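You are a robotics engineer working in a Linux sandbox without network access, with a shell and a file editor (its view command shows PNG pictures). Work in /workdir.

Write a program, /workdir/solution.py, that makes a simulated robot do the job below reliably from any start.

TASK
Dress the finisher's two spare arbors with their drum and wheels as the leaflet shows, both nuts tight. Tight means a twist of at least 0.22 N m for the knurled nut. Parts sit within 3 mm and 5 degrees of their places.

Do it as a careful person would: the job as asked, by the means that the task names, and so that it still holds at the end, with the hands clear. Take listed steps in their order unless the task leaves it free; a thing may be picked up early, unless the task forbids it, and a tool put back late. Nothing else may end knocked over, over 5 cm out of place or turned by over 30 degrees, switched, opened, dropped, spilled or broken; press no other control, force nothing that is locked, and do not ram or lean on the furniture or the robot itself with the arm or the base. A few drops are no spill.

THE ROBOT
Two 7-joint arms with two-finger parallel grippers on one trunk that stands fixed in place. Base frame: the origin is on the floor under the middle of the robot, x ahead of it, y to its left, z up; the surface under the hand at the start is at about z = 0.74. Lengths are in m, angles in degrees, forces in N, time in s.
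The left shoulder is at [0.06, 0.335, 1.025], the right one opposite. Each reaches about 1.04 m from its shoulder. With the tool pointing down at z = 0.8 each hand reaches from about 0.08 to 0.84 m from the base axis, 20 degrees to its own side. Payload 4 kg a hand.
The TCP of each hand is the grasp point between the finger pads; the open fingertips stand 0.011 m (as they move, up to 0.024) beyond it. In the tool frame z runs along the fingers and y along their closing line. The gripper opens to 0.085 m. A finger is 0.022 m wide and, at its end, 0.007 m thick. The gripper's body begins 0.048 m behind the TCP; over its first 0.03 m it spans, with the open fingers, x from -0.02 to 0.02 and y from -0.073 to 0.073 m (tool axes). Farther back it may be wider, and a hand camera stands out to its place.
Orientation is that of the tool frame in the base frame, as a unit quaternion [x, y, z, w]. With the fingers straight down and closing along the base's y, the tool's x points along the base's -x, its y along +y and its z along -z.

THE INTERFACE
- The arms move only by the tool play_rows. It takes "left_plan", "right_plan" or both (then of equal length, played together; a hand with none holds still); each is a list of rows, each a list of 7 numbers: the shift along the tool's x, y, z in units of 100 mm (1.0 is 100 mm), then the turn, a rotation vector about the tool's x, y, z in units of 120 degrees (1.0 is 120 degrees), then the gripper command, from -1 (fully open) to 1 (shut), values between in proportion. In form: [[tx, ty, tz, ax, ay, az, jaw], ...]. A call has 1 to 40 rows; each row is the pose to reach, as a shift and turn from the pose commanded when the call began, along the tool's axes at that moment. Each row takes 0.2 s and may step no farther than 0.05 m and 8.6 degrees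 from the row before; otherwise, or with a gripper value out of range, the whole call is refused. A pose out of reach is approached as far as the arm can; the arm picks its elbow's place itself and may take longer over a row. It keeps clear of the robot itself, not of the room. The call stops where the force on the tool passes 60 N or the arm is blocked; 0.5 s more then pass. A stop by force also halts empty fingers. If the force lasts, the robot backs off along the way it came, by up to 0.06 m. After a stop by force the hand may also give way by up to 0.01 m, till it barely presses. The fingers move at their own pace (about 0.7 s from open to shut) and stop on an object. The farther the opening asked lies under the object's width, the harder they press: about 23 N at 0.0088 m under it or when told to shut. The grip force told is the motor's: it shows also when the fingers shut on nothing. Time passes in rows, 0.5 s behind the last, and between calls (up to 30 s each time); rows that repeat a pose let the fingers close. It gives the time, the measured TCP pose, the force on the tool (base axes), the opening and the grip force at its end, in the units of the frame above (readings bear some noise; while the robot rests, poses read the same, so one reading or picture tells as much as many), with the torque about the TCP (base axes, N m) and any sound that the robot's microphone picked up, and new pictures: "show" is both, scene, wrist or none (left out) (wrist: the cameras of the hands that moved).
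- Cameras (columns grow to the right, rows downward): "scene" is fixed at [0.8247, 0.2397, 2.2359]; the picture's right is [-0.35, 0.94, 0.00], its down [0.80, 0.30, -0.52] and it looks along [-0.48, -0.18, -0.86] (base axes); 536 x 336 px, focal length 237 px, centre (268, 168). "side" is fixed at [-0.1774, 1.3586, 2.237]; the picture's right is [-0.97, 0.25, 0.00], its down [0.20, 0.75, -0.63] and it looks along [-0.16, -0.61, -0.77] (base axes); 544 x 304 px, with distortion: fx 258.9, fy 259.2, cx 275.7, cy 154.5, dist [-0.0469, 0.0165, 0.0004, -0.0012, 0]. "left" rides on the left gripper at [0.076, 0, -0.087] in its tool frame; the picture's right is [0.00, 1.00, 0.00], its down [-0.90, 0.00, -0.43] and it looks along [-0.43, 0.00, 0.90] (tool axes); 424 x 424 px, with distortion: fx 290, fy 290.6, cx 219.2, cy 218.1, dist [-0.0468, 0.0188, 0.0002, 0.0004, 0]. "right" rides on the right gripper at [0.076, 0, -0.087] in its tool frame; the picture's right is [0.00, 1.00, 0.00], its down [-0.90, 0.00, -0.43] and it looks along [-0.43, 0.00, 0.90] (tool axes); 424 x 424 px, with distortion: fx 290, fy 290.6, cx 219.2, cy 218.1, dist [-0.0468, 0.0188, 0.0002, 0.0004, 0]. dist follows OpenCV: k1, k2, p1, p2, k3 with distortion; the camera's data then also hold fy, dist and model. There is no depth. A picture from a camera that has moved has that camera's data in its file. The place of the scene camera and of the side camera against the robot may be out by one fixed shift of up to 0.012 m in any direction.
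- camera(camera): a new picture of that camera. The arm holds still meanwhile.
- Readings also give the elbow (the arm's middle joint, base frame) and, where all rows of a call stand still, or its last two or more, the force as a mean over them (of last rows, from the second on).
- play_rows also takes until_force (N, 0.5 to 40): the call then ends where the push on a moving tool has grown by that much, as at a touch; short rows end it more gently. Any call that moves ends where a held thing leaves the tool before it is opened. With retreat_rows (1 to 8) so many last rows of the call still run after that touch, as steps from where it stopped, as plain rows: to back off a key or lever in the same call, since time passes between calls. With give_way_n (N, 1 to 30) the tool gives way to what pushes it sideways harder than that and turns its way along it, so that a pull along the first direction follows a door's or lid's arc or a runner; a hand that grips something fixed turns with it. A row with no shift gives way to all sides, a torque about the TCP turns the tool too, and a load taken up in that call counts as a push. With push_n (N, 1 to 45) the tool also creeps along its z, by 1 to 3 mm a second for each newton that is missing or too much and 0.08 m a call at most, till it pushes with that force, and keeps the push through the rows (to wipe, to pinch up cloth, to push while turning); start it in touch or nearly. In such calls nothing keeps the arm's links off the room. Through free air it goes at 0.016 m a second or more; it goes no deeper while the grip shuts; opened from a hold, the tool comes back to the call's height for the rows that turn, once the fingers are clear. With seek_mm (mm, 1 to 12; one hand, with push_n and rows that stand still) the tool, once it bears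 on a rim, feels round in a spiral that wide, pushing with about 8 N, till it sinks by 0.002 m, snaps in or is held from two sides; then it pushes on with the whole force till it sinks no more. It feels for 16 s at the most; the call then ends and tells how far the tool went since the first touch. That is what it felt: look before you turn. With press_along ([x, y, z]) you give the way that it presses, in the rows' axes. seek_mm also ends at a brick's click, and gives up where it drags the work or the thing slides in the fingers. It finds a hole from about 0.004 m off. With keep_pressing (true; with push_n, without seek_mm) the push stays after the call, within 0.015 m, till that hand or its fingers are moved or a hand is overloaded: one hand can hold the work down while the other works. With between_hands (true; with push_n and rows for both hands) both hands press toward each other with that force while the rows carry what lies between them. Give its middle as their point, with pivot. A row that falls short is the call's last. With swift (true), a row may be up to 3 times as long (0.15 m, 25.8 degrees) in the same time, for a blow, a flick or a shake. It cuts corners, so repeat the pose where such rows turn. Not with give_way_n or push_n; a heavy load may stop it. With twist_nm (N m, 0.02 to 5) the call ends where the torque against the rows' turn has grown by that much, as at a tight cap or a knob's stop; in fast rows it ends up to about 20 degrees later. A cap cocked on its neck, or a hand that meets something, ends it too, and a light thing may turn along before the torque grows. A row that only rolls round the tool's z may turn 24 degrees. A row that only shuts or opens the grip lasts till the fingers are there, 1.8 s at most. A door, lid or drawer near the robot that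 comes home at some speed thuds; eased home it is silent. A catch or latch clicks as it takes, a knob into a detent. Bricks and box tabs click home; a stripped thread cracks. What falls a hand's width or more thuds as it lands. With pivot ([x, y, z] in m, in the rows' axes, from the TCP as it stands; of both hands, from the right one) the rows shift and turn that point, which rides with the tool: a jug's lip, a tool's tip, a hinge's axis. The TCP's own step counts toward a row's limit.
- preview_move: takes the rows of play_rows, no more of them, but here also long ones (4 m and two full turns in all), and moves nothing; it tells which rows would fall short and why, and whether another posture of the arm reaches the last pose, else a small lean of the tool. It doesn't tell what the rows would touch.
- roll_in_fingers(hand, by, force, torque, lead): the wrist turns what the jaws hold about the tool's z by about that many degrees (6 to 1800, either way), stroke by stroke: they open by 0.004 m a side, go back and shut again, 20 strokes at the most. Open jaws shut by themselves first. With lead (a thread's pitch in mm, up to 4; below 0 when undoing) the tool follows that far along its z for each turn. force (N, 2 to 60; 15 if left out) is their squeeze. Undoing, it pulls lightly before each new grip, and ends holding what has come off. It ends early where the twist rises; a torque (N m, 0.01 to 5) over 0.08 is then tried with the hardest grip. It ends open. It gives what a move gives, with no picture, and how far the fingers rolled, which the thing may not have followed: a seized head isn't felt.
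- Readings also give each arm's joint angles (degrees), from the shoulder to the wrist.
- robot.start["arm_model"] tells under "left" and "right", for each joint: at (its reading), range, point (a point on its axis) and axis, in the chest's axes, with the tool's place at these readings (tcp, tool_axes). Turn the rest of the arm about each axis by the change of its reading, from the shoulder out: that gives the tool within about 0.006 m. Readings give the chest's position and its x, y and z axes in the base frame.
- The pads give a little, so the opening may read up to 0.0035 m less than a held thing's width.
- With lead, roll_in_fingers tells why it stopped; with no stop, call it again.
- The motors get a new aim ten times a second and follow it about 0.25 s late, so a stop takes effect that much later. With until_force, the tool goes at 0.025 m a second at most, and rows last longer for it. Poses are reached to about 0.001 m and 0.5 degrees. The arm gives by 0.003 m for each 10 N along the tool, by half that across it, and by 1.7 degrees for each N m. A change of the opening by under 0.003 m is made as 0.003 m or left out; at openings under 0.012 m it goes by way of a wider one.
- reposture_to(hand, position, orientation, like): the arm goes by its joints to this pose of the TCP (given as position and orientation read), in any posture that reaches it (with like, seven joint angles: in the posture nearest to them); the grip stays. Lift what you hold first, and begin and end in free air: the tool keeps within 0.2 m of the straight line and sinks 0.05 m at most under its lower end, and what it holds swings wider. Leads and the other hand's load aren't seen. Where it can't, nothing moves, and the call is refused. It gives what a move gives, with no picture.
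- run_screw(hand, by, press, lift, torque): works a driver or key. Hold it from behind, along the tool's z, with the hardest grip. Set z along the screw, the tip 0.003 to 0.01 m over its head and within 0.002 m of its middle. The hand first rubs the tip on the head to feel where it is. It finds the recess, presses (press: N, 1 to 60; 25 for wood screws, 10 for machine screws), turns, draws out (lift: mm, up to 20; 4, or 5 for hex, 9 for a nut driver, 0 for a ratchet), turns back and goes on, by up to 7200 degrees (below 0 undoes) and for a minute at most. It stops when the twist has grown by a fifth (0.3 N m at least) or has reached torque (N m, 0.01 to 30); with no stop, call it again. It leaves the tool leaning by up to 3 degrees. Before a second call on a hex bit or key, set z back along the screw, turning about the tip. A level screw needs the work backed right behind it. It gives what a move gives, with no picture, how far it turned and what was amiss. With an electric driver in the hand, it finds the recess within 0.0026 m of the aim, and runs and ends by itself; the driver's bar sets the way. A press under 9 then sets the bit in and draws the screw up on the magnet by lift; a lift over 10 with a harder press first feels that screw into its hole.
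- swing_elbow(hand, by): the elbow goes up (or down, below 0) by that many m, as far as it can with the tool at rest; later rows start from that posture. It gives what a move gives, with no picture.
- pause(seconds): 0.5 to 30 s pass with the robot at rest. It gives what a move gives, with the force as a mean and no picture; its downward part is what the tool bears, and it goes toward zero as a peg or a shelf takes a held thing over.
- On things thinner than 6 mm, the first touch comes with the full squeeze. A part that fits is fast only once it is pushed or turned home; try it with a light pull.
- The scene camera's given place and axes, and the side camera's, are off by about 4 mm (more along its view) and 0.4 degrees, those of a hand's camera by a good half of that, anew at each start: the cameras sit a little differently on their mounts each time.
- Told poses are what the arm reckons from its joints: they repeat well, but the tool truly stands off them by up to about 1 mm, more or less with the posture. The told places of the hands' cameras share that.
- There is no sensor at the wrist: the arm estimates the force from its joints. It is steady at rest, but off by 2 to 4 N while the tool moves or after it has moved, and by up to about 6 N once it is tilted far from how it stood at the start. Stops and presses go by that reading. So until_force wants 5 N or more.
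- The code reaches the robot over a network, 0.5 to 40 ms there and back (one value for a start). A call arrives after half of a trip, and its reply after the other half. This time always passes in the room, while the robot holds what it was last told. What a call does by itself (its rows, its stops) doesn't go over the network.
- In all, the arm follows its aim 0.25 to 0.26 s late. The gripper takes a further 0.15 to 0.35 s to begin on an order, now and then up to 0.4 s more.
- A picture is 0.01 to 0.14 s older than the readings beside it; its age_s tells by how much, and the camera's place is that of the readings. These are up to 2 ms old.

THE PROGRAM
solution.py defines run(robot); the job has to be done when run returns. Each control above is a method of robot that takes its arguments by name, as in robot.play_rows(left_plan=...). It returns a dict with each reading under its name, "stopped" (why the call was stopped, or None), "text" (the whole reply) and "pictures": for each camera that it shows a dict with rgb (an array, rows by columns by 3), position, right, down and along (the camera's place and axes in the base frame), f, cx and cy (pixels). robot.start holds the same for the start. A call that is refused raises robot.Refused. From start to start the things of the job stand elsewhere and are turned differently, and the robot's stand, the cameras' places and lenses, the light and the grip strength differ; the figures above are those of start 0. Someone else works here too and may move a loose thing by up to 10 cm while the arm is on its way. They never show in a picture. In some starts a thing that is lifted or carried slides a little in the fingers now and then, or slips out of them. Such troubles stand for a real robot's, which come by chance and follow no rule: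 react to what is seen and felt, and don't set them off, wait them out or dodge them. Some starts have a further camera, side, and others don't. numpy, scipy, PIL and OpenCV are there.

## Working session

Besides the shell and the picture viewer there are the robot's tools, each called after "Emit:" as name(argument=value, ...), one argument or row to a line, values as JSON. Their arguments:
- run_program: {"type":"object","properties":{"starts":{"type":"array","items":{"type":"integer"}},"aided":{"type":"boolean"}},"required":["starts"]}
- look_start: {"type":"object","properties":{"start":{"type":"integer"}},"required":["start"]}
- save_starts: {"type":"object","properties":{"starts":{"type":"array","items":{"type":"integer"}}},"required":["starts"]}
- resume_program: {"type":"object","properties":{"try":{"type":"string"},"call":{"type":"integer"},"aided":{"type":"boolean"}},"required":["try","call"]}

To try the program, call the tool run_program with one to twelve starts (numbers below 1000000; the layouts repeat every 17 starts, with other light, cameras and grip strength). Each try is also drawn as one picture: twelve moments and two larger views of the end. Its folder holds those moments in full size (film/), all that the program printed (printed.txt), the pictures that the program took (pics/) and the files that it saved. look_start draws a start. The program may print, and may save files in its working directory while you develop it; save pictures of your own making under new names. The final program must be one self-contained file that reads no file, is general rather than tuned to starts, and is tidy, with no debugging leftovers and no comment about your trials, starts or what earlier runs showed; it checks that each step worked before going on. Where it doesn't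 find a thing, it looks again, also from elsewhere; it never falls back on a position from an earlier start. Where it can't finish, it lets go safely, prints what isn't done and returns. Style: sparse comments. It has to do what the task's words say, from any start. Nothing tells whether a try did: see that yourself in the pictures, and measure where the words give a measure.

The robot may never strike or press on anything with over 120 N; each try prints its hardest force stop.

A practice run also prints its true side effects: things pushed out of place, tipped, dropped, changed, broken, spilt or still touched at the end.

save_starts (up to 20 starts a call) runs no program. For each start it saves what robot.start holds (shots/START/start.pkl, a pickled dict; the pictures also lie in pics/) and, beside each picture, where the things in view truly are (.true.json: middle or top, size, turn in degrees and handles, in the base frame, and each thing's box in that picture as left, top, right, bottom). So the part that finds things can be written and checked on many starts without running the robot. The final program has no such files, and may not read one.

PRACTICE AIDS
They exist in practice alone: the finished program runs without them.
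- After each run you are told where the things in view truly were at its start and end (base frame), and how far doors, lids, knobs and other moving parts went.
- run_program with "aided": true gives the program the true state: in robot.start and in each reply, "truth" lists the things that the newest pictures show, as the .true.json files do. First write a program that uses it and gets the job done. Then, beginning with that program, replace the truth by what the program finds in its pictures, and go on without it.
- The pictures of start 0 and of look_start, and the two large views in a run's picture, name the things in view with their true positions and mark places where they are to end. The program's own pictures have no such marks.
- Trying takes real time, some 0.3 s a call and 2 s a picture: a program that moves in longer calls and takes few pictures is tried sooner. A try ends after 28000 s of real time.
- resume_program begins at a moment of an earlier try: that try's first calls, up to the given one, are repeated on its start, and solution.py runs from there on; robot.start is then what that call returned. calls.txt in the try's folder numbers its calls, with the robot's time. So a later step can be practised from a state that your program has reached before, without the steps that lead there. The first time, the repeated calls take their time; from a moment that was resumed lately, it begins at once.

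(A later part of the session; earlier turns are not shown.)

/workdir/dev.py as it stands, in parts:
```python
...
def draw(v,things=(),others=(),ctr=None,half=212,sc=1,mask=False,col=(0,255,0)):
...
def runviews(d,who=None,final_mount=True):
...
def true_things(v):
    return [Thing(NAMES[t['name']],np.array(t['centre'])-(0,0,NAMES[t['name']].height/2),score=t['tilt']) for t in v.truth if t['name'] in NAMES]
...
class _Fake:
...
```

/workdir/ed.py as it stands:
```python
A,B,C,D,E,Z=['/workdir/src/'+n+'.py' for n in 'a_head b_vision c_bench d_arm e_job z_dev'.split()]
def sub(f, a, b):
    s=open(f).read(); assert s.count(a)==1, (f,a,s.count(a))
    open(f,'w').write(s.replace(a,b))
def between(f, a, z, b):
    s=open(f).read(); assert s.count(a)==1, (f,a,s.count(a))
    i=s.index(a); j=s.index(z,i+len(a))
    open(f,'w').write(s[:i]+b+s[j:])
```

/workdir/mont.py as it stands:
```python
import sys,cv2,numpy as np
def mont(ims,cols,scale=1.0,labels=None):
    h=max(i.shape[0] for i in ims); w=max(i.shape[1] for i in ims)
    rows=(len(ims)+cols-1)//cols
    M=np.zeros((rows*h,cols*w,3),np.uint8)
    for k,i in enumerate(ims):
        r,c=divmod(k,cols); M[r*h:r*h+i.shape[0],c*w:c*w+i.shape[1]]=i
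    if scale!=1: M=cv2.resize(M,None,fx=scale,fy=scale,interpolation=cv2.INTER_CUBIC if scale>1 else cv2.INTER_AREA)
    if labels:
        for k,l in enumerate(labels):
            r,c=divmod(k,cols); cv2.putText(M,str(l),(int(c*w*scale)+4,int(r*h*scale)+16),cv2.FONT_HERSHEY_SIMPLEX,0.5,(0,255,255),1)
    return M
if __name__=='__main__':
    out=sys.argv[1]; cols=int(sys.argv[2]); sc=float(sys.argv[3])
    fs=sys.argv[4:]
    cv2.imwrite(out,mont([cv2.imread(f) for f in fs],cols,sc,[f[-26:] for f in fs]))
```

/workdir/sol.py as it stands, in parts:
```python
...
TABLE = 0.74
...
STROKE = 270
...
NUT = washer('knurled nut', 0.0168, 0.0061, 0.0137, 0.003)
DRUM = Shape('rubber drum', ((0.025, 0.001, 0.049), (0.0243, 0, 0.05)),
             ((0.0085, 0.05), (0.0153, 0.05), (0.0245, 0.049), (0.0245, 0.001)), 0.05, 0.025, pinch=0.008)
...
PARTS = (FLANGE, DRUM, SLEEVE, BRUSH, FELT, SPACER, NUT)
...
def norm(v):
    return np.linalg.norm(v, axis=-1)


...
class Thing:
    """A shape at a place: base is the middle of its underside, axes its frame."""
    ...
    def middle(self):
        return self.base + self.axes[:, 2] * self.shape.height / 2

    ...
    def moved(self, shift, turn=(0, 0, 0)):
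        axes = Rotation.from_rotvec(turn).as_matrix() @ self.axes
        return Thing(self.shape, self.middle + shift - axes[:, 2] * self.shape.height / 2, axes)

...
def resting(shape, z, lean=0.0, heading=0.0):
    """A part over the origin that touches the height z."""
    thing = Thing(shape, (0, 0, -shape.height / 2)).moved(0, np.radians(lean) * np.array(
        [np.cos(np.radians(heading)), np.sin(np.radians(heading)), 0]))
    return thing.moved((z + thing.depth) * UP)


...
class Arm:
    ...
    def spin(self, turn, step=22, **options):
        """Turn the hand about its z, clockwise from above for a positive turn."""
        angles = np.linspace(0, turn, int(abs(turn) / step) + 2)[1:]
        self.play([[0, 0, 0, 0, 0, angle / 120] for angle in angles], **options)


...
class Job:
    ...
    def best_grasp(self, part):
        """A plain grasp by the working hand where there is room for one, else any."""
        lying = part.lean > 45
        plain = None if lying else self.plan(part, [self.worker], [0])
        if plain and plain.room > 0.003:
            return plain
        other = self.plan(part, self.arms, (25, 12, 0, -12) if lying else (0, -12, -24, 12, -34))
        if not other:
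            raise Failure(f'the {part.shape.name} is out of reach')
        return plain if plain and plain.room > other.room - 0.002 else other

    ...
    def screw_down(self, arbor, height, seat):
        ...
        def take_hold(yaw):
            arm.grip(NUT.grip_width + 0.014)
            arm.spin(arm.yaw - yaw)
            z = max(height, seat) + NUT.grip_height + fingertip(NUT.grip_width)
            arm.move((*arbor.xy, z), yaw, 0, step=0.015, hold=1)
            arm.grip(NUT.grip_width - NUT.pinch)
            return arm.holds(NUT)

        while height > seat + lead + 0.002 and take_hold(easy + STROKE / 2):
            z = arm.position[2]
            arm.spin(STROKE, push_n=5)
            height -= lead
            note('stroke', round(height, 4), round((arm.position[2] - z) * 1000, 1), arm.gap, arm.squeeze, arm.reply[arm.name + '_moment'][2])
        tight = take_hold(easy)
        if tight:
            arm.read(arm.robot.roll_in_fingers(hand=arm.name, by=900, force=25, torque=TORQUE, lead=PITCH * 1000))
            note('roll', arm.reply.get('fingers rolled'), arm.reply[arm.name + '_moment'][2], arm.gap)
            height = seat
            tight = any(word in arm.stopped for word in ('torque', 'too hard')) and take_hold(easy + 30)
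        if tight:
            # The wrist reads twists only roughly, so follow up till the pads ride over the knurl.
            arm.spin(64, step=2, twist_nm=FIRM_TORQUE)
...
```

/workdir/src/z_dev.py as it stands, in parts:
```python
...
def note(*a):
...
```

View /workdir/v/map.png

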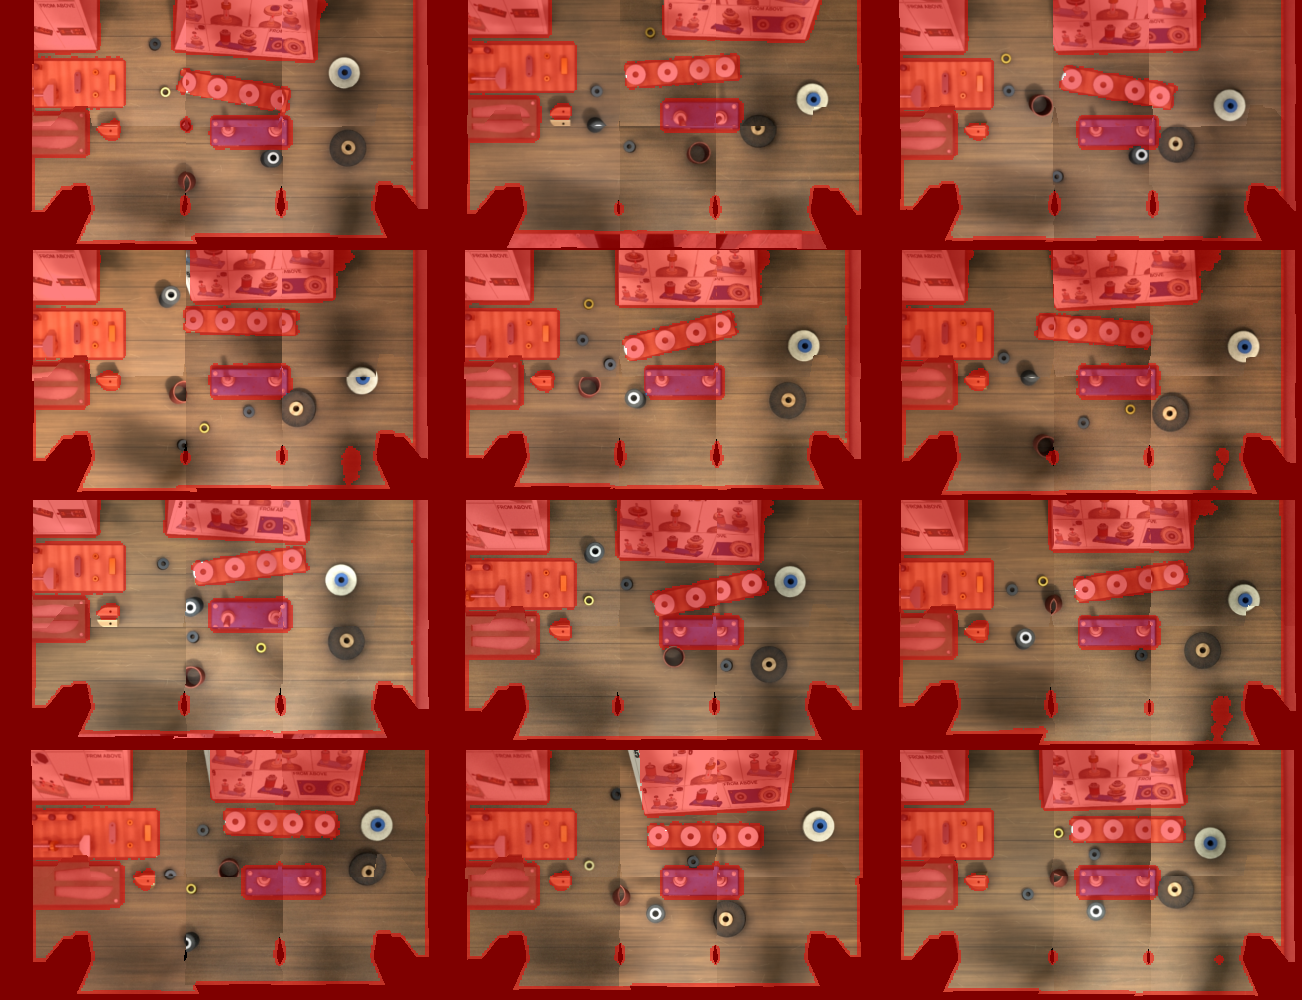

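```bash
cd /workdir && cat > t16.py <<'EOF'
from dev import *
seen={}
for run in ['033_start4%d'%k for k in (0,1,2,3,8)]+['029_start38','029_start41','019_start47','028_start41']:
    for v in runviews(run,('track','pick','inspect_load')):
        for t in true_things(v):
            if norm(t.xy-v.tool[0][:2])<0.01 and abs(t.middle[2]-v.tool[0][2])<0.03 and (t.score<4 or t.score>176):
                seen.setdefault((t.shape.name,t.score>90),draw(v,[],ctr=t.middle,half=95,sc=1.1))
print(sorted(seen))
blank=np.zeros_like(next(iter(seen.values())))
cv2.imwrite('v/a.png',np.vstack([np.hstack([seen.get((s.name,f),blank) for s in PARTS]) for f in (False,True)]))
EOF
python t16.py
```

```text
[('brass spacer', False), ('felt wheel', False), ('flange', False), ('flange', True), ('knurled nut', False), ('knurled nut', True), ('rubber drum', False), ('rubber drum', True), ('sanding sleeve', False), ('sanding sleeve', True)]
```

View /workdir/v/a.png

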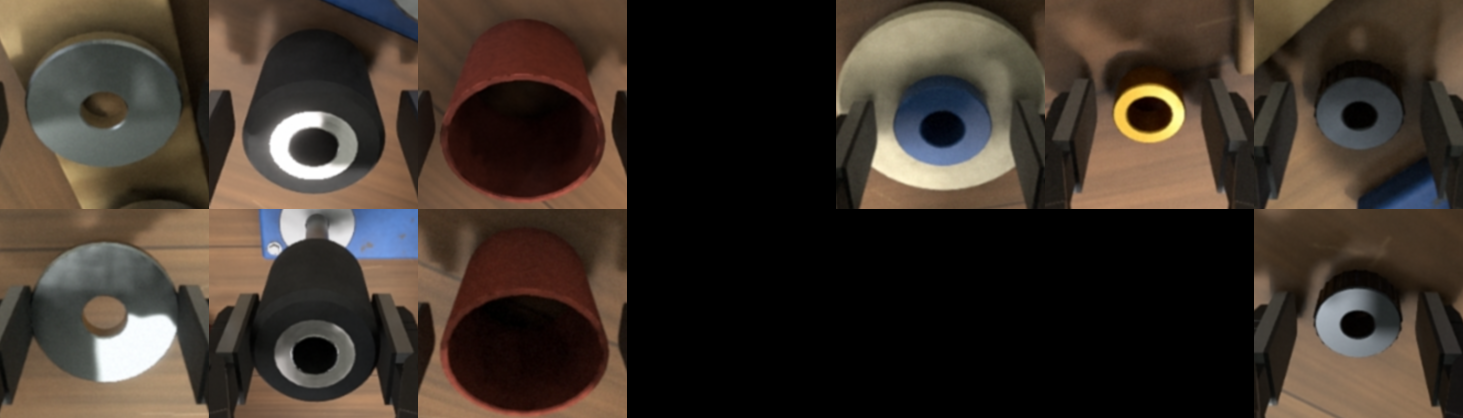

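```bash
cd /workdir && cat > t17.py <<'EOF'
from dev import *
import dev
job=Job(dev._Fake())
for name,mk in (('upright',lambda x,y:[Thing(NUT,(x,y,TABLE))]),('lying',lambda x,y:[resting(DRUM,TABLE,90,h).moved((x,y,0)) for h in (0,45,90,135)])):
    print(name)
    for x in np.arange(0.92,0.2,-0.06):
        row=''
        for y in np.arange(0.5,-0.6,-0.05):
            c=[]
            for p in mk(x,y):
                try: g=job.best_grasp(p); c.append((g.arm.name[0].upper() if g.tilt==(0 if name=='upright' else 25) else g.arm.name[0]))
                except Failure: c.append('.')
            row+=''.join(c)+' '
        print('%.2f'%x,row)
EOF
python t17.py
```

```text
upright
0.92 l l l l l l l l l l . r r r r r r r r r r r 
0.86 l l l l l l l l l l l r r r r r r r r r r r 
0.80 l l l l l l l l l l l l r r r r r r r r r r 
0.74 L L L L L L L L l l l l r R R R R R R R R r 
0.68 L L L L L L L L L L R R R R R R R R R R R R 
0.62 L L L L L L L L R R R R R R R R R R R R R R 
0.56 L L L L L L L R R R R R R R R R R R R R R R 
0.50 L L L L L L R R R R R R R R R R R R R R R R 
0.44 L L L L L L R R R R R R R R R R R R R R R R 
0.38 L l l l l l R R R R R R R R R r r r r r R R 
0.32 l l l l l l R R R R R R R L l r r r r r r r 
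0.26 l l r r r l R R R R R R L L l r l . . r r r 
lying
0.92 .... .... .... .... .... .... .... .... .... .... .... .... .... .... .... .... .... .... .... .... .... .... 
0.86 ...L ...L ...L ...L .L.L .L.L .L.. .L.. .... .... .... .... .... ...R ...R .R.R .R.R .R.. .R.. .R.. .R.. .... 
0.80 ..lL L.lL ..lL .llL .LlL .LlL LLlL .LlL .llL .... .... .... .Rrr .RrR RRrR .RrR .RrR .Rrr .Rr. RRr. .Rr. .rr. 
0.74 Llll LllL LllL LllL LLlL lLlL LLlL LllL LlRL LlRL Rllr RRLr RRLr RRrr RRrR rRrR RRrR RRrr RRrr RRrr Rrrr Rrr. 
0.68 Llll LllL LllL LllL LLlL LLlL LlRL RlRL LlRL RlRL LRrL LRLr RRLr LRLr RRLr RRrR RRrR RRrr RRrr RRrr Rrrr Rrrr 
0.62 LLll LLlL LLlL LLlL LLlL LLlL LlRL LlRL LRRL LRlL RRlL RRrL RRLr RRLr RRrr RRrR RRrR RRrR RRrR RRrR RrrR RrrR 
0.56 LLLl LLLl LLLL LLLL RLLL LLLL LLLL LLLL RlRL LRlL LRlL RRrL LRLr RRRR RRRR RRRR LRRR RRRR RRRR RrRR RrRR RrRR 
0.50 LLLl LLLl LLLL LLLL LLLL LLLL RLLL LLLL LRLr RLLL RRRL RRRR RlRL RRRR LRRR RRRR RRRR RRRR RRRR RrRR RrRR RrRR 
0.44 LLLl LLLl LLLL LLLl LLLL LLLL LRLL LLLL LLRL LLLL LLLR RRRR RRLR RRRR RRRL RRRR RRRR RrRR RRRR RrRR RrRR RrRR 
0.38 LLLl LLLl LLL. LLLl LLLL LLLL LLLL LRLr LLLL LLRR RLRR RLLR RRRR RRRL RRRR RRRR RRRR RrRR R.RR RrRR RrRR RrRR 
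0.32 .LL. .LL. .LL. LLLl LLLL LLLL LLLL LLRL LLRR LLLR RLLR RLRR RRLR RRLR RRRR RRRR RRRR RrRR ..RR ..RR ..RR rrRR 
0.26 .LL. .LL. .LL. .LL. .RLL LLLL LLRL LLLL LRLr LLRL RLRR RRLR RlRL RRRR RRRR RRRR .RRR ..RR ..RR ..RR ..RR ..RR 
```

```bash
cd /workdir && cat > e2.py <<'EOF'
from ed import *
sub(E, "(25, 12, 0, -12) if lying", "(25, 12, 0, -12, -24) if lying")
sub(E, """            z = arm.position[2]
            arm.spin(STROKE, push_n=5)
""", """            arm.spin(STROKE, push_n=5)
""")
between(E, "            note('stroke'", "        tight = take_hold(easy)", "")
EOF
python e2.py && cat > build.sh <<'EOF'
#!/bin/bash
cd /workdir; cat src/[a-y]_*.py > sol.py
if [ "$1" = dev ]; then cat sol.py src/z_dev.py > solution.py; elif [ "$1" = final ]; then grep -v '^ *note(' sol.py > solution.py; python -m py_compile solution.py; fi
EOF
./build.sh dev
```

```text
(no output)
```

Emit:
run_program(
  starts=[51,52,53,54,55,56,57,58,59,60,61,62],
)

```text
start 51: the program ran to its end; ended at 959 s after 493 calls; force stops 0; side effects: none; picture: runs/034_start51/film.png
truly, at the start (base frame, m): steel flange middle [0.683, 0.034, 0.76], turned -89.0 degrees; rubber drum middle [0.449, -0.066, 0.765], turned -149.0 degrees; sanding sleeve middle [0.462, 0.137, 0.765], turned -77.0 degrees; steel flange middle [0.685, -0.056, 0.76], turned -89.0 degrees; steel flange middle [0.686, -0.146, 0.76], turned -89.0 degrees; brush wheel middle [0.475, -0.335, 0.757], turned 150.0 degrees; brass spacer middle [0.591, 0.101, 0.747], turned -165.0 degrees; felt wheel middle [0.693, -0.414, 0.756], turned 162.0 degrees; steel flange middle [0.687, -0.236, 0.76], turned -89.0 degrees; knurled nut middle [0.641, 0.251, 0.747], turned -89.0 degrees; knurled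 nut middle [0.839, 0.063, 0.747], turned 129.0 degrees
truly, at the end (base frame, m): steel flange middle [0.606, -0.166, 0.868], turned -89.0 degrees; rubber drum middle [0.605, -0.034, 0.809], turned 176.0 degrees; sanding sleeve middle [0.605, -0.034, 0.809], turned -126.0 degrees; steel flange middle [0.605, -0.034, 0.78], turned -117.0 degrees; steel flange middle [0.605, -0.166, 0.78], turned -127.0 degrees; brush wheel middle [0.605, -0.166, 0.801], turned 157.0 degrees; felt wheel middle [0.605, -0.166, 0.848], turned 169.0 degrees; steel flange middle [0.606, -0.034, 0.838], turned -89.0 degrees; knurled nut middle [0.605, -0.166, 0.88], turned 112.0 degrees; heel block middle [0.61, 0.32, 0.763], turned -90.0 degrees
Both arbors are dressed and both nuts are tight.
t 959 calls 493 cpu 26

start 52: the program ran to its end; ended at 1126 s after 602 calls; force stops 0; side effects: none; picture: runs/034_start52/film.png
truly, at the start (base frame, m): steel flange middle [0.654, 0.129, 0.76], turned -81.0 degrees; rubber drum middle [0.428, 0.187, 0.765], turned 145.0 degrees; sanding sleeve middle [0.455, 0.047, 0.765], turned -56.0 degrees; steel flange middle [0.669, 0.04, 0.76], turned -81.0 degrees; steel flange middle [0.683, -0.049, 0.76], turned -81.0 degrees; brush wheel middle [0.404, -0.176, 0.757], turned 146.0 degrees; brass spacer middle [0.502, 0.272, 0.747], turned -111.0 degrees; felt wheel middle [0.646, -0.337, 0.756], turned -11.0 degrees; steel flange middle [0.697, -0.138, 0.76], turned -81.0 degrees; knurled nut middle [0.781, 0.262, 0.747], turned -87.0 degrees; knurled nut middle [0.701, 0.288, 0.747], turned -92.0 degrees; heel block middle [0.56, 0.42, 0.763], turned -90.0 degrees
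truly, at the end (base frame, m): steel flange middle [0.555, -0.066, 0.78], turned -136.0 degrees; rubber drum middle [0.555, 0.066, 0.809], turned 93.0 degrees; sanding sleeve middle [0.555, 0.067, 0.809], turned -102.0 degrees; steel flange middle [0.555, 0.066, 0.78], turned -139.0 degrees; steel flange middle [0.555, 0.067, 0.838], turned -116.0 degrees; brush wheel middle [0.555, -0.066, 0.801], turned 113.0 degrees; felt wheel middle [0.555, -0.066, 0.848], turned -11.0 degrees; steel flange middle [0.556, -0.066, 0.868], turned -102.0 degrees; knurled nut middle [0.555, -0.066, 0.88], turned -174.0 degrees; heel block middle [0.56, 0.42, 0.763], turned -90.0 degrees
Both arbors are dressed and both nuts are tight.
t 1126 calls 602 cpu 65

start 53: the program ran to its end; ended at 1026 s after 536 calls; force stops 0; side effects: none; picture: runs/034_start53/film.png
truly, at the start (base frame, m): steel flange middle [0.776, -0.061, 0.76], turned -95.0 degrees; rubber drum middle [0.512, 0.114, 0.765], turned -76.0 degrees; sanding sleeve middle [0.523, -0.21, 0.765], turned 98.0 degrees; steel flange middle [0.769, -0.15, 0.76], turned -95.0 degrees; steel flange middle [0.761, -0.24, 0.76], turned -95.0 degrees; brush wheel middle [0.451, -0.375, 0.757], turned -2.0 degrees; brass spacer middle [0.665, 0.035, 0.747], turned 82.0 degrees; felt wheel middle [0.675, -0.448, 0.756], turned 75.0 degrees; steel flange middle [0.753, -0.33, 0.76], turned -95.0 degrees; knurled nut middle [0.78, 0.019, 0.747], turned 178.0 degrees; knurled nut middle [0.682, -0.089, 0.747], turned 82.0 degrees; heel block middle [0.61, 0.22, 0.763], turned -90.0 degrees
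truly, at the end (base frame, m): steel flange middle [0.605, -0.266, 0.868], turned -100.0 degrees; rubber drum middle [0.605, -0.134, 0.809], turned -124.0 degrees; sanding sleeve middle [0.605, -0.134, 0.809], turned 80.0 degrees; steel flange middle [0.606, -0.134, 0.838], turned -145.0 degrees; steel flange middle [0.604, -0.134, 0.78], turned -166.0 degrees; brush wheel middle [0.605, -0.266, 0.801], turned 20.0 degrees; brass spacer middle [0.604, -0.266, 0.825], turned 54.0 degrees; felt wheel middle [0.605, -0.266, 0.848], turned 85.0 degrees; steel flange middle [0.605, -0.266, 0.78], turned -90.0 degrees; knurled nut middle [0.605, -0.266, 0.88], turned 114.0 degrees; knurled nut middle [0.605, -0.134, 0.849], turned 74.0 degrees
Both arbors are dressed and both nuts are tight.
t 1026 calls 536 cpu 51

start 54: the program ran to its end; ended at 1077 s after 571 calls; force stops 0; side effects: none; picture: runs/034_start54/film.png
truly, at the start (base frame, m): steel flange middle [0.733, 0.067, 0.76], turned -94.0 degrees; rubber drum middle [0.406, 0.31, 0.765], turned 98.0 degrees; sanding sleeve middle [0.525, 0.242, 0.765], turned 11.0 degrees; steel flange middle [0.728, -0.023, 0.76], turned -94.0 degrees; steel flange middle [0.722, -0.113, 0.76], turned -94.0 degrees; brush wheel middle [0.419, -0.027, 0.757], turned 4.0 degrees; brass spacer middle [0.382, 0.226, 0.747], turned -37.0 degrees; felt wheel middle [0.429, -0.174, 0.756], turned -108.0 degrees; steel flange middle [0.716, -0.202, 0.76], turned -94.0 degrees; knurled nut middle [0.619, -0.048, 0.747], turned -65.0 degrees; knurled nut middle [0.624, 0.019, 0.747], turned -153.0 degrees; flange board middle [0.725, -0.068, 0.748], turned -94.0 degrees; heel block middle [0.56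, 0.42, 0.763], turned -90.0 degrees
truly, at the end (base frame, m): 
Both arbors are dressed and both nuts are tight.
t 1077 calls 571 cpu 46

start 55: the program ran to its end; ended at 1110 s after 583 calls; force stops 0; side effects: none; picture: runs/034_start55/film.png
truly, at the start (base frame, m): steel flange middle [0.663, 0.099, 0.76], turned -76.0 degrees; rubber drum middle [0.463, 0.309, 0.765], turned -149.0 degrees; sanding sleeve middle [0.58, 0.206, 0.765], turned 86.0 degrees; steel flange middle [0.685, 0.012, 0.76], turned -76.0 degrees; steel flange middle [0.707, -0.076, 0.76], turned -76.0 degrees; brush wheel middle [0.503, -0.242, 0.757], turned 88.0 degrees; brass spacer middle [0.653, 0.278, 0.747], turned -176.0 degrees; felt wheel middle [0.677, -0.348, 0.756], turned -101.0 degrees; steel flange middle [0.729, -0.163, 0.76], turned -76.0 degrees; knurled nut middle [0.459, 0.044, 0.747], turned -156.0 degrees; knurled nut middle [0.74, 0.242, 0.747], turned 127.0 degrees; heel block middle [0.56, 0.37, 0.763], turned -90.0 degrees
truly, at the end (base frame, m): steel flange middle [0.555, -0.116, 0.78], turned -93.0 degrees; rubber drum middle [0.555, 0.016, 0.809], turned 126.0 degrees; sanding sleeve middle [0.554, 0.016, 0.809], turned 12.0 degrees; steel flange middle [0.555, 0.017, 0.78], turned -108.0 degrees; steel flange middle [0.555, 0.016, 0.838], turned -159.0 degrees; brush wheel middle [0.555, -0.116, 0.801], turned 69.0 degrees; felt wheel middle [0.556, -0.116, 0.848], turned -100.0 degrees; steel flange middle [0.555, -0.115, 0.868], turned -90.0 degrees; knurled nut middle [0.555, -0.116, 0.88], turned 23.0 degrees; heel block middle [0.56, 0.37, 0.763], turned -90.0 degrees
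Both arbors are dressed and both nuts are tight.
t 1110 calls 583 cpu 61

start 56: the program ran to its end; ended at 1011 s after 498 calls; force stops 0; side effects: none; picture: runs/034_start56/film.png
truly, at the start (base frame, m): steel flange middle [0.692, -0.024, 0.76], turned -90.0 degrees; rubber drum middle [0.459, -0.018, 0.765], turned 153.0 degrees; sanding sleeve middle [0.51, 0.09, 0.765], turned 127.0 degrees; steel flange middle [0.692, -0.114, 0.76], turned -90.0 degrees; steel flange middle [0.692, -0.204, 0.76], turned -90.0 degrees; brush wheel middle [0.444, -0.234, 0.757], turned 175.0 degrees; brass spacer middle [0.609, 0.188, 0.747], turned -102.0 degrees; felt wheel middle [0.722, -0.494, 0.756], turned -168.0 degrees; steel flange middle [0.692, -0.294, 0.76], turned -90.0 degrees; knurled nut middle [0.815, 0.107, 0.747], turned -23.0 degrees; knurled nut middle [0.619, -0.124, 0.747], turned 124.0 degrees; heel block middle [0.56, 0.27, 0.763], turned -90.0 degrees
truly, at the end (base frame, m): rubber drum middle [0.555, -0.083, 0.809], turned 109.0 degrees; sanding sleeve middle [0.555, -0.083, 0.809], turned 77.0 degrees; steel flange middle [0.555, -0.084, 0.78], turned 165.0 degrees; brush wheel middle [0.556, -0.216, 0.801], turned 143.0 degrees; felt wheel middle [0.556, -0.216, 0.848], turned -158.0 degrees; knurled nut middle [0.555, -0.216, 0.88], turned -133.0 degrees; heel block middle [0.56, 0.27, 0.763], turned -90.0 degrees; spreader spindle middle [0.665, 0.527, 0.77], turned -90.0 degrees
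Both arbors are dressed and both nuts are tight.
t 1011 calls 498 cpu 48

start 57: the program ran to its end; ended at 1071 s after 573 calls; force stops 0; side effects: none; picture: runs/034_start57/film.png
truly, at the start (base frame, m): steel flange middle [0.711, 0.008, 0.76], turned -90.0 degrees; rubber drum middle [0.465, -0.034, 0.765], turned 133.0 degrees; sanding sleeve middle [0.567, 0.078, 0.765], turned 18.0 degrees; steel flange middle [0.711, -0.082, 0.76], turned -90.0 degrees; steel flange middle [0.711, -0.172, 0.76], turned -90.0 degrees; brush wheel middle [0.526, -0.274, 0.757], turned 30.0 degrees; brass spacer middle [0.702, 0.076, 0.747], turned -131.0 degrees; felt wheel middle [0.673, -0.372, 0.756], turned 82.0 degrees; steel flange middle [0.71, -0.262, 0.76], turned -90.0 degrees; knurled nut middle [0.64, -0.028, 0.747], turned 93.0 degrees; knurled nut middle [0.517, 0.173, 0.747], turned -42.0 degrees; flange board middle [0.711, -0.127, 0.748], turned -90.0 degrees
truly, at the end (base frame, m): steel flange middle [0.555, -0.166, 0.78], turned -110.0 degrees; rubber drum middle [0.555, -0.034, 0.809], turned 164.0 degrees; sanding sleeve middle [0.555, -0.034, 0.809], turned 68.0 degrees; steel flange middle [0.555, -0.034, 0.838], turned -31.0 degrees; steel flange middle [0.555, -0.034, 0.78], turned -128.0 degrees; brush wheel middle [0.555, -0.166, 0.801], turned 22.0 degrees; brass spacer middle [0.556, -0.166, 0.825], turned -158.0 degrees; felt wheel middle [0.555, -0.166, 0.848], turned 85.0 degrees; steel flange middle [0.556, -0.166, 0.868], turned -102.0 degrees; heel block middle [0.56, 0.32, 0.763], turned -90.0 degrees
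Both arbors are dressed and both nuts are tight.
t 1071 calls 573 cpu 60

start 58: the program ran to its end; ended at 998 s after 519 calls; force stops 0; side effects: none; picture: runs/034_start58/film.png
truly, at the start (base frame, m): steel flange middle [0.703, 0.085, 0.76], turned -100.0 degrees; rubber drum middle [0.474, -0.153, 0.765], turned 2.0 degrees; sanding sleeve middle [0.407, 0.092, 0.765], turned 160.0 degrees; steel flange middle [0.687, -0.003, 0.76], turned -100.0 degrees; steel flange middle [0.671, -0.092, 0.76], turned -100.0 degrees; brush wheel middle [0.504, -0.389, 0.757], turned -131.0 degrees; brass spacer middle [0.673, 0.159, 0.747], turned -79.0 degrees; felt wheel middle [0.731, -0.379, 0.756], turned 10.0 degrees; steel flange middle [0.655, -0.181, 0.76], turned -100.0 degrees; knurled nut middle [0.812, 0.189, 0.747], turned -67.0 degrees; knurled nut middle [0.572, 0.094, 0.747], turned 116.0 degrees; heel block middle [0.56, 0.32, 0.763], turned -90.0 degrees; brass keeper middle [0.7, 0.31, 0.759], turned -90.0 degrees; thumb nut middle [0.665, 0.36, 0.753], turned -90.0 degrees; flange board middle [0.679, -0.048, 0.748], turned -100.0 degrees; toe link middle [0.7, 0.41, 0.759], turned -90.0 degrees
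truly, at the end (base frame, m): steel flange middle [0.555, -0.166, 0.868], turned -167.0 degrees; sanding sleeve middle [0.556, -0.034, 0.809], turned 86.0 degrees; steel flange middle [0.615, -0.046, 0.754], turned 137.0 degrees; steel flange middle [0.555, -0.166, 0.78], turned -168.0 degrees; brush wheel middle [0.555, -0.165, 0.801], turned -121.0 degrees; felt wheel middle [0.555, -0.165, 0.848], turned 14.0 degrees; steel flange middle [0.555, -0.034, 0.78], turned -166.0 degrees; knurled nut middle [0.555, -0.166, 0.88], turned -158.0 degrees; heel block middle [0.56, 0.32, 0.763], turned -90.0 degrees
Both arbors are dressed and both nuts are tight.
t 998 calls 519 cpu 28

start 59: the program ran to its end; ended at 1148 s after 591 calls; force stops 0; side effects: none; picture: runs/034_start59/film.png
truly, at the start (base frame, m): steel flange middle [0.725, 0.041, 0.76], turned -86.0 degrees; rubber drum middle [0.577, 0.17, 0.765], turned -172.0 degrees; sanding sleeve middle [0.489, -0.133, 0.765], turned 9.0 degrees; steel flange middle [0.733, -0.048, 0.76], turned -86.0 degrees; steel flange middle [0.74, -0.138, 0.76], turned -86.0 degrees; brush wheel middle [0.559, -0.322, 0.757], turned 167.0 degrees; brass spacer middle [0.848, 0.002, 0.747], turned -32.0 degrees; felt wheel middle [0.657, -0.475, 0.756], turned -150.0 degrees; steel flange middle [0.747, -0.228, 0.76], turned -86.0 degrees; knurled nut middle [0.51, 0.062, 0.747], turned -103.0 degrees; knurled nut middle [0.679, 0.166, 0.747], turned 22.0 degrees; flange board middle [0.736, -0.093, 0.748], turned -86.0 degrees; heel block middle [0.61, 0.27, 0.763], turned -90.0 degrees
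truly, at the end (base frame, m): steel flange middle [0.606, -0.216, 0.868], turned -88.0 degrees; rubber drum middle [0.605, -0.084, 0.809], turned 116.0 degrees; sanding sleeve middle [0.605, -0.084, 0.809], turned -14.0 degrees; steel flange middle [0.605, -0.084, 0.78], turned -164.0 degrees; steel flange middle [0.605, -0.084, 0.838], turned -103.0 degrees; brush wheel middle [0.605, -0.216, 0.801], turned 158.0 degrees; felt wheel middle [0.606, -0.216, 0.848], turned -138.0 degrees; steel flange middle [0.605, -0.216, 0.78], turned -89.0 degrees; knurled nut middle [0.605, -0.084, 0.849], turned -171.0 degrees; knurled nut middle [0.605, -0.216, 0.88], turned -54.0 degrees; heel block middle [0.61, 0.27, 0.763], turned -90.0 degrees
Both arbors are dressed and both nuts are tight.
t 1148 calls 591 cpu 59

start 60: the program ran to its end; ended at 1003 s after 517 calls; force stops 0; side effects: none; picture: runs/034_start60/film.png
truly, at the start (base frame, m): steel flange middle [0.712, 0.035, 0.76], turned -100.0 degrees; rubber drum middle [0.482, -0.154, 0.765], turned 87.0 degrees; sanding sleeve middle [0.64, 0.142, 0.765], turned 47.0 degrees; steel flange middle [0.696, -0.054, 0.76], turned -100.0 degrees; steel flange middle [0.68, -0.142, 0.76], turned -100.0 degrees; brush wheel middle [0.514, -0.277, 0.757], turned -5.0 degrees; brass spacer middle [0.772, 0.237, 0.747], turned -54.0 degrees; felt wheel middle [0.638, -0.428, 0.756], turned -114.0 degrees; steel flange middle [0.664, -0.231, 0.76], turned -100.0 degrees; knurled nut middle [0.423, 0.08, 0.747], turned 165.0 degrees; knurled nut middle [0.679, 0.229, 0.747], turned 45.0 degrees; heel block middle [0.56, 0.32, 0.763], turned -90.0 degrees; brass keeper middle [0.7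, 0.31, 0.759], turned -90.0 degrees
truly, at the end (base frame, m): steel flange middle [0.556, -0.166, 0.868], turned -153.0 degrees; rubber drum middle [0.555, -0.034, 0.809], turned 135.0 degrees; sanding sleeve middle [0.555, -0.034, 0.809], turned -24.0 degrees; steel flange middle [0.555, -0.034, 0.838], turned -174.0 degrees; steel flange middle [0.555, -0.166, 0.78], turned -160.0 degrees; brush wheel middle [0.555, -0.166, 0.801], turned -15.0 degrees; brass spacer middle [0.555, -0.166, 0.825], turned -111.0 degrees; felt wheel middle [0.555, -0.166, 0.848], turned -105.0 degrees; steel flange middle [0.555, -0.034, 0.78], turned -165.0 degrees; knurled nut middle [0.555, -0.034, 0.849], turned 94.0 degrees; knurled nut middle [0.555, -0.166, 0.88], turned 22.0 degrees; heel block middle [0.56, 0.32, 0.763], turned -90.0 degrees
Both arbors are dressed and both nuts are tight.
t 1003 calls 517 cpu 27

start 61: the program ran to its end; ended at 993 s after 508 calls; force stops 0; side effects: none; picture: runs/034_start61/film.png
truly, at the start (base frame, m): steel flange middle [0.738, 0.065, 0.76], turned -92.0 degrees; rubber drum middle [0.801, 0.151, 0.765], turned 87.0 degrees; sanding sleeve middle [0.517, 0.117, 0.765], turned 94.0 degrees; steel flange middle [0.735, -0.025, 0.76], turned -92.0 degrees; steel flange middle [0.732, -0.115, 0.76], turned -92.0 degrees; brush wheel middle [0.473, -0.245, 0.757], turned -36.0 degrees; brass spacer middle [0.418, 0.035, 0.747], turned -79.0 degrees; felt wheel middle [0.559, -0.43, 0.756], turned 119.0 degrees; steel flange middle [0.73, -0.205, 0.76], turned -92.0 degrees; knurled nut middle [0.464, -0.094, 0.747], turned 115.0 degrees; knurled nut middle [0.368, 0.105, 0.747], turned -112.0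 degrees; heel block middle [0.56, 0.32, 0.763], turned -90.0 degrees; brass keeper middle [0.7, 0.31, 0.759], turned -90.0 degrees; thumb nut middle [0.665, 0.36, 0.753], turned -90.0 degrees; thumb nut middle [0.73, 0.36, 0.753], turned -90.0 degrees; toe link middle [0.7, 0.41, 0.759], turned -90.0 degrees
truly, at the end (base frame, m): steel flange middle [0.556, -0.166, 0.868], turned 180.0 degrees; rubber drum middle [0.555, -0.034, 0.809], turned -36.0 degrees; sanding sleeve middle [0.555, -0.034, 0.809], turned 50.0 degrees; steel flange middle [0.555, -0.034, 0.838], turned 135.0 degrees; brush wheel middle [0.555, -0.166, 0.801], turned -49.0 degrees; felt wheel middle [0.555, -0.166, 0.848], turned 130.0 degrees; knurled nut middle [0.555, -0.034, 0.849], turned -65.0 degrees; knurled nut middle [0.555, -0.166, 0.88], turned -162.0 degrees; heel block middle [0.56, 0.32, 0.763], turned -90.0 degrees
Both arbors are dressed and both nuts are tight.
t 993 calls 508 cpu 46

start 62: the program ran to its end; ended at 1030 s after 526 calls; force stops 0; side effects: none; picture: runs/034_start62/film.png
truly, at the start (base frame, m): steel flange middle [0.659, 0.044, 0.76], turned -76.0 degrees; rubber drum middle [0.5, 0.039, 0.765], turned -149.0 degrees; sanding sleeve middle [0.535, 0.191, 0.765], turned 76.0 degrees; steel flange middle [0.681, -0.043, 0.76], turned -76.0 degrees; steel flange middle [0.703, -0.13, 0.76], turned -76.0 degrees; brush wheel middle [0.497, -0.407, 0.757], turned -96.0 degrees; brass spacer middle [0.785, 0.189, 0.747], turned 71.0 degrees; felt wheel middle [0.666, -0.453, 0.756], turned 57.0 degrees; steel flange middle [0.725, -0.218, 0.76], turned -76.0 degrees; knurled nut middle [0.681, 0.206, 0.747],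 turned 45.0 degrees; knurled nut middle [0.611, 0.127, 0.747], turned -132.0 degrees; heel block middle [0.56, 0.32, 0.763], turned -90.0 degrees; flange board middle [0.692, -0.087, 0.748], turned -76.0 degrees
truly, at the end (base frame, m): steel flange middle [0.555, -0.166, 0.78], turned -101.0 degrees; rubber drum middle [0.555, -0.034, 0.809], turned 168.0 degrees; sanding sleeve middle [0.555, -0.034, 0.809], turned 4.0 degrees; steel flange middle [0.555, -0.034, 0.78], turned -174.0 degrees; steel flange middle [0.555, -0.034, 0.838], turned -165.0 degrees; brush wheel middle [0.555, -0.165, 0.801], turned -85.0 degrees; brass spacer middle [0.555, -0.166, 0.825], turned -23.0 degrees; felt wheel middle [0.555, -0.166, 0.848], turned 68.0 degrees; steel flange middle [0.555, -0.166, 0.868], turned -85.0 degrees; knurled nut middle [0.555, -0.166, 0.88], turned -22.0 degrees; knurled nut middle [0.555, -0.034, 0.849], turned 142.0 degrees; heel block middle [0.56, 0.32, 0.763], turned -90.0 degrees
Both arbors are dressed and both nuts are tight.
t 1030 calls 526 cpu 34
```

```bash
cd /workdir; tail -32 runs/034_start58/log.txt | cut -c1-170; python an.py 034 12 | cut -c1-140
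```

```text
  508 #317 fetch knurled nut [0.5735 0.0940 0.7400] 0 right -140 0 0.0419
  514 #321 track 0.75 [-1.6 0.4 0.0]
  520 #325 pregrasp 0.75 [0.3 -1.2 0.0]
  528 #332 load 0.62 [-1.8 0.2 21.0] 1.1
  532 #335 down 0.0054 [0.5560 -0.0346 0.8558]
  544 #336 ! play it sank and bears again, or is held from two sides; the comm 
  544 #336 seek -0.0005 [0.5538 -0.0340 0.8500]
  554 #342 on knurled nut 0.64 [-0.0 -0.1 10.2] 0.6
  709 #390 ! roll the twist at the wrist rose to the torque asked for 
  709 #390 roll 268 0.05 0.048
  718 #396 ! play the torque grew by the amount asked; the commanded pose is n 
  718 #396 last 0.0316 25.4 -0.1
  728 #402 on knurled nut 0.6 [-0.2 -0.3 -0.1] 0.3
  728 #402 fetch knurled nut [0.8141 0.1886 0.7400] 0 left 159 -12 0.0157
  738 #408 track 0.74 [-4.1 0.3 0.0]
  743 #411 pregrasp 0.57 [-0.3 0.6 0.0]
  748 #415 put down [0.4150 -0.0300 0.7400] -20 -12
  761 #423 fetch knurled nut [0.4147 -0.0299 0.7400] 0 right -139 0 0.0465
  769 #427 track 0.8 [2.2 -3.4 0.0]
  775 #431 pregrasp 0.72 [-0.4 -0.2 0.0]
  785 #439 load 0.52 [-0.7 0.2 18.5] 1.1
  789 #442 down 0.0037 [0.5551 -0.1660 0.8842]
  794 #443 ! play it sank and bears again, or is held from two sides; the comm 
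  794 #443 seek 0.0036 [0.5553 -0.1660 0.8841]
  797 #447 load 0.6 [-0.7 0.4 19.6] 2.3
  801 #450 down 0.0029 [0.5550 -0.1662 0.8833]
  811 #456 on knurled nut 0.65 [-0.2 -0.0 10.8] 0.4
  968 #504 ! roll the twist at the wrist rose to the torque asked for 
  968 #504 roll 303 -0.06 0.048
  982 #510 ! play the torque grew by the amount asked; the commanded pose is n 
  982 #510 last 0.0324 28.1 0.12
  992 #516 on knurled nut 0.67 [-0.2 -0.1 0.3] 1.4
== 034_start51 {'relay': 3, 'seek': 1} roll ['274', '293'] peak [0.0, 0.23]
   #294 put down [0.4200 -0.0300 0.7400] -40 -24
== 034_start52 {'relay': 5, 'seek': 0} roll ['275', '1'] peak [0.32, 0.11]
   #69 hunt flange [0.3614 -0.0292 0.7400] 0 1
   #116 hunt flange [0.3615 -0.0303 0.7400] 0 1.01
   #128 LOST flange [0.3608 -0.0306 0.9125]
   #134 hunt flange [0.3610 -0.0269 0.7400] 0 1.02
   #254 hunt spacer [0.4207 -0.0300 0.7400] 0 1
   #363 LOST nut [0.6996 0.2889 0.9608]
   #368 hunt nut [0.7015 0.2906 0.7400] 0 0.78
   #381 LOST nut [0.4165 -0.0327 0.9591]
   #387 hunt nut [0.3998 -0.0465 0.7400] 0 0.8
   #485 LOST nut [0.7617 0.2639 0.9613]
   #490 hunt nut [0.7681 0.2649 0.7400] 0 0.74
== 034_start53 {'relay': 3, 'seek': 0} roll ['294', '268'] peak [0.11, 0.27]
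   #145 LOST brush [0.4511 -0.3764 0.9600]
   #150 hunt brush [0.4495 -0.3761 0.7400] 0 0.95
   #234 LOST flange [0.7528 -0.1564 0.8338]
   #246 hunt flange [0.7627 -0.1538 0.7560] 0 0.92
   #315 pregrasp 0.04 [-0.8 2.6 0.0]
   #320 hunt flange [0.5123 -0.0403 0.7400] 0 1
== 034_start54 {'relay': 6, 'seek': 1} roll ['267', '254'] peak [0.03, 0.05]
   #139 hunt drum [0.4238 0.1408 0.7400] 0 0.83
   #206 shut in nut 0.003954 0.00202
   #352 LOST flange [0.5555 0.0660 0.9595]
   #358 on flange 0.47 [-0.0807 0.0193 -1.2749] 1.1
   #479 LOST nut [0.4253 0.1409 0.9611]
   #484 hunt nut [0.4271 0.1407 0.7400] 0 0.82
== 034_start55 {'relay': 6, 'seek': 1} roll ['270', '254'] peak [0.35, 0.01]
   #69 hunt flange [0.4064 -0.0557 0.7400] 0 0.99
   #118 hunt flange [0.4070 -0.0552 0.7400] 0 0.99
   #152 pregrasp 0.4 [-2.2 0.6 0.0]
   #168 hunt drum [0.4105 -0.0543 0.7400] 0 0.84
   #201 pregrasp 0.41 [-1.9 -0.3 0.0]
   #217 hunt sleeve [0.4045 -0.0529 0.7400] 0 0.85
   #289 hunt spacer [0.4164 -0.0453 0.7400] 0 0.98
   #495 hunt nut [0.4150 -0.0293 0.7400] 0 0.8
== 034_start56 {'relay': 2, 'seek': 2} roll ['279', '252'] peak [0.04, -0.01]
   #144 seek -0.0117 [0.5528 -0.0835 0.7713]
   #246 seek 0.0063 [0.5558 -0.2162 0.8374]
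   #404 put down [0.4200 -0.0300 0.7400] -40 -24
== 034_start57 {'relay': 3, 'seek': 0} roll ['294', '11'] peak [0.24, 0.02]
   #95 hunt flange [0.3509 -0.0752 0.7400] 0 1.02
   #215 hunt spacer [0.4156 -0.0296 0.7400] 0 0.97
   #282 LOST flange [0.5561 -0.0327 0.8549]
   #288 on flange 0.39 [-0.4 0.1 -0.1] 1
   #293 hunt flange [0.6371 0.0679 0.7400] 0 0.97
   #437 put down [0.4100 -0.0300 0.7400] -50 -24
   #450 hunt nut [0.4103 -0.0293 0.7400] 0 0.77
   #460 LOST nut [0.4108 -0.0306 0.9607]
   #465 hunt nut [0.3988 -0.0279 0.7400] 0 0.74
   #475 LOST nut [0.4009 -0.0281 0.8512]
   #481 hunt nut [0.3992 -0.0285 0.7400] 0 0.72
== 034_start58 {'relay': 4, 'seek': 2} roll ['268', '303'] peak [-0.1, 0.12]
   #268 LOST flange [0.5553 -0.0337 0.8554]
   #274 on flange 0.43 [0.3298 -0.0507 -0.9066] 1.3
   #443 seek 0.0036 [0.5553 -0.1660 0.8841]
== 034_start59 {'relay': 5, 'seek': 1} roll ['318', '269'] peak [-0.08, 0.16]
   #59 LOST flange [0.4134 -0.0259 0.9607]
   #65 hunt flange [0.4407 -0.0247 0.7400] 0 1.03
   #100 LOST flange [0.7421 -0.2265 0.9407]
   #111 hunt flange [0.7418 -0.2264 0.7560] 0 0.8
   #240 put down [0.4200 -0.0300 0.7400] -40 -24
   #335 LOST flange [0.5173 -0.0000 0.9607]
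   #341 hunt flange [0.5664 0.0054 0.7400] 0 1.01
   #354 LOST flange [0.5772 -0.0672 0.9592]
   #359 hunt flange [0.5424 -0.0056 0.7400] 0 1
   #394 LOST nut [0.5063 0.0639 0.9423]
   #400 hunt nut [0.5037 0.0661 0.7400] 0 0.82
== 034_start60 {'relay': 4, 'seek': 1} roll ['269', '278'] peak [-0.11, -0.16]
== 034_start61 {'relay': 3, 'seek': 0} roll ['563', '278'] peak [0.02, -0.04]
== 034_start62 {'relay': 4, 'seek': 0} roll ['526', '303'] peak [0.07, 0.32]
   #416 LOST nut [0.6798 0.2074 0.8565]
   #422 hunt nut [0.6838 0.2086 0.7400] 0 0.79
```

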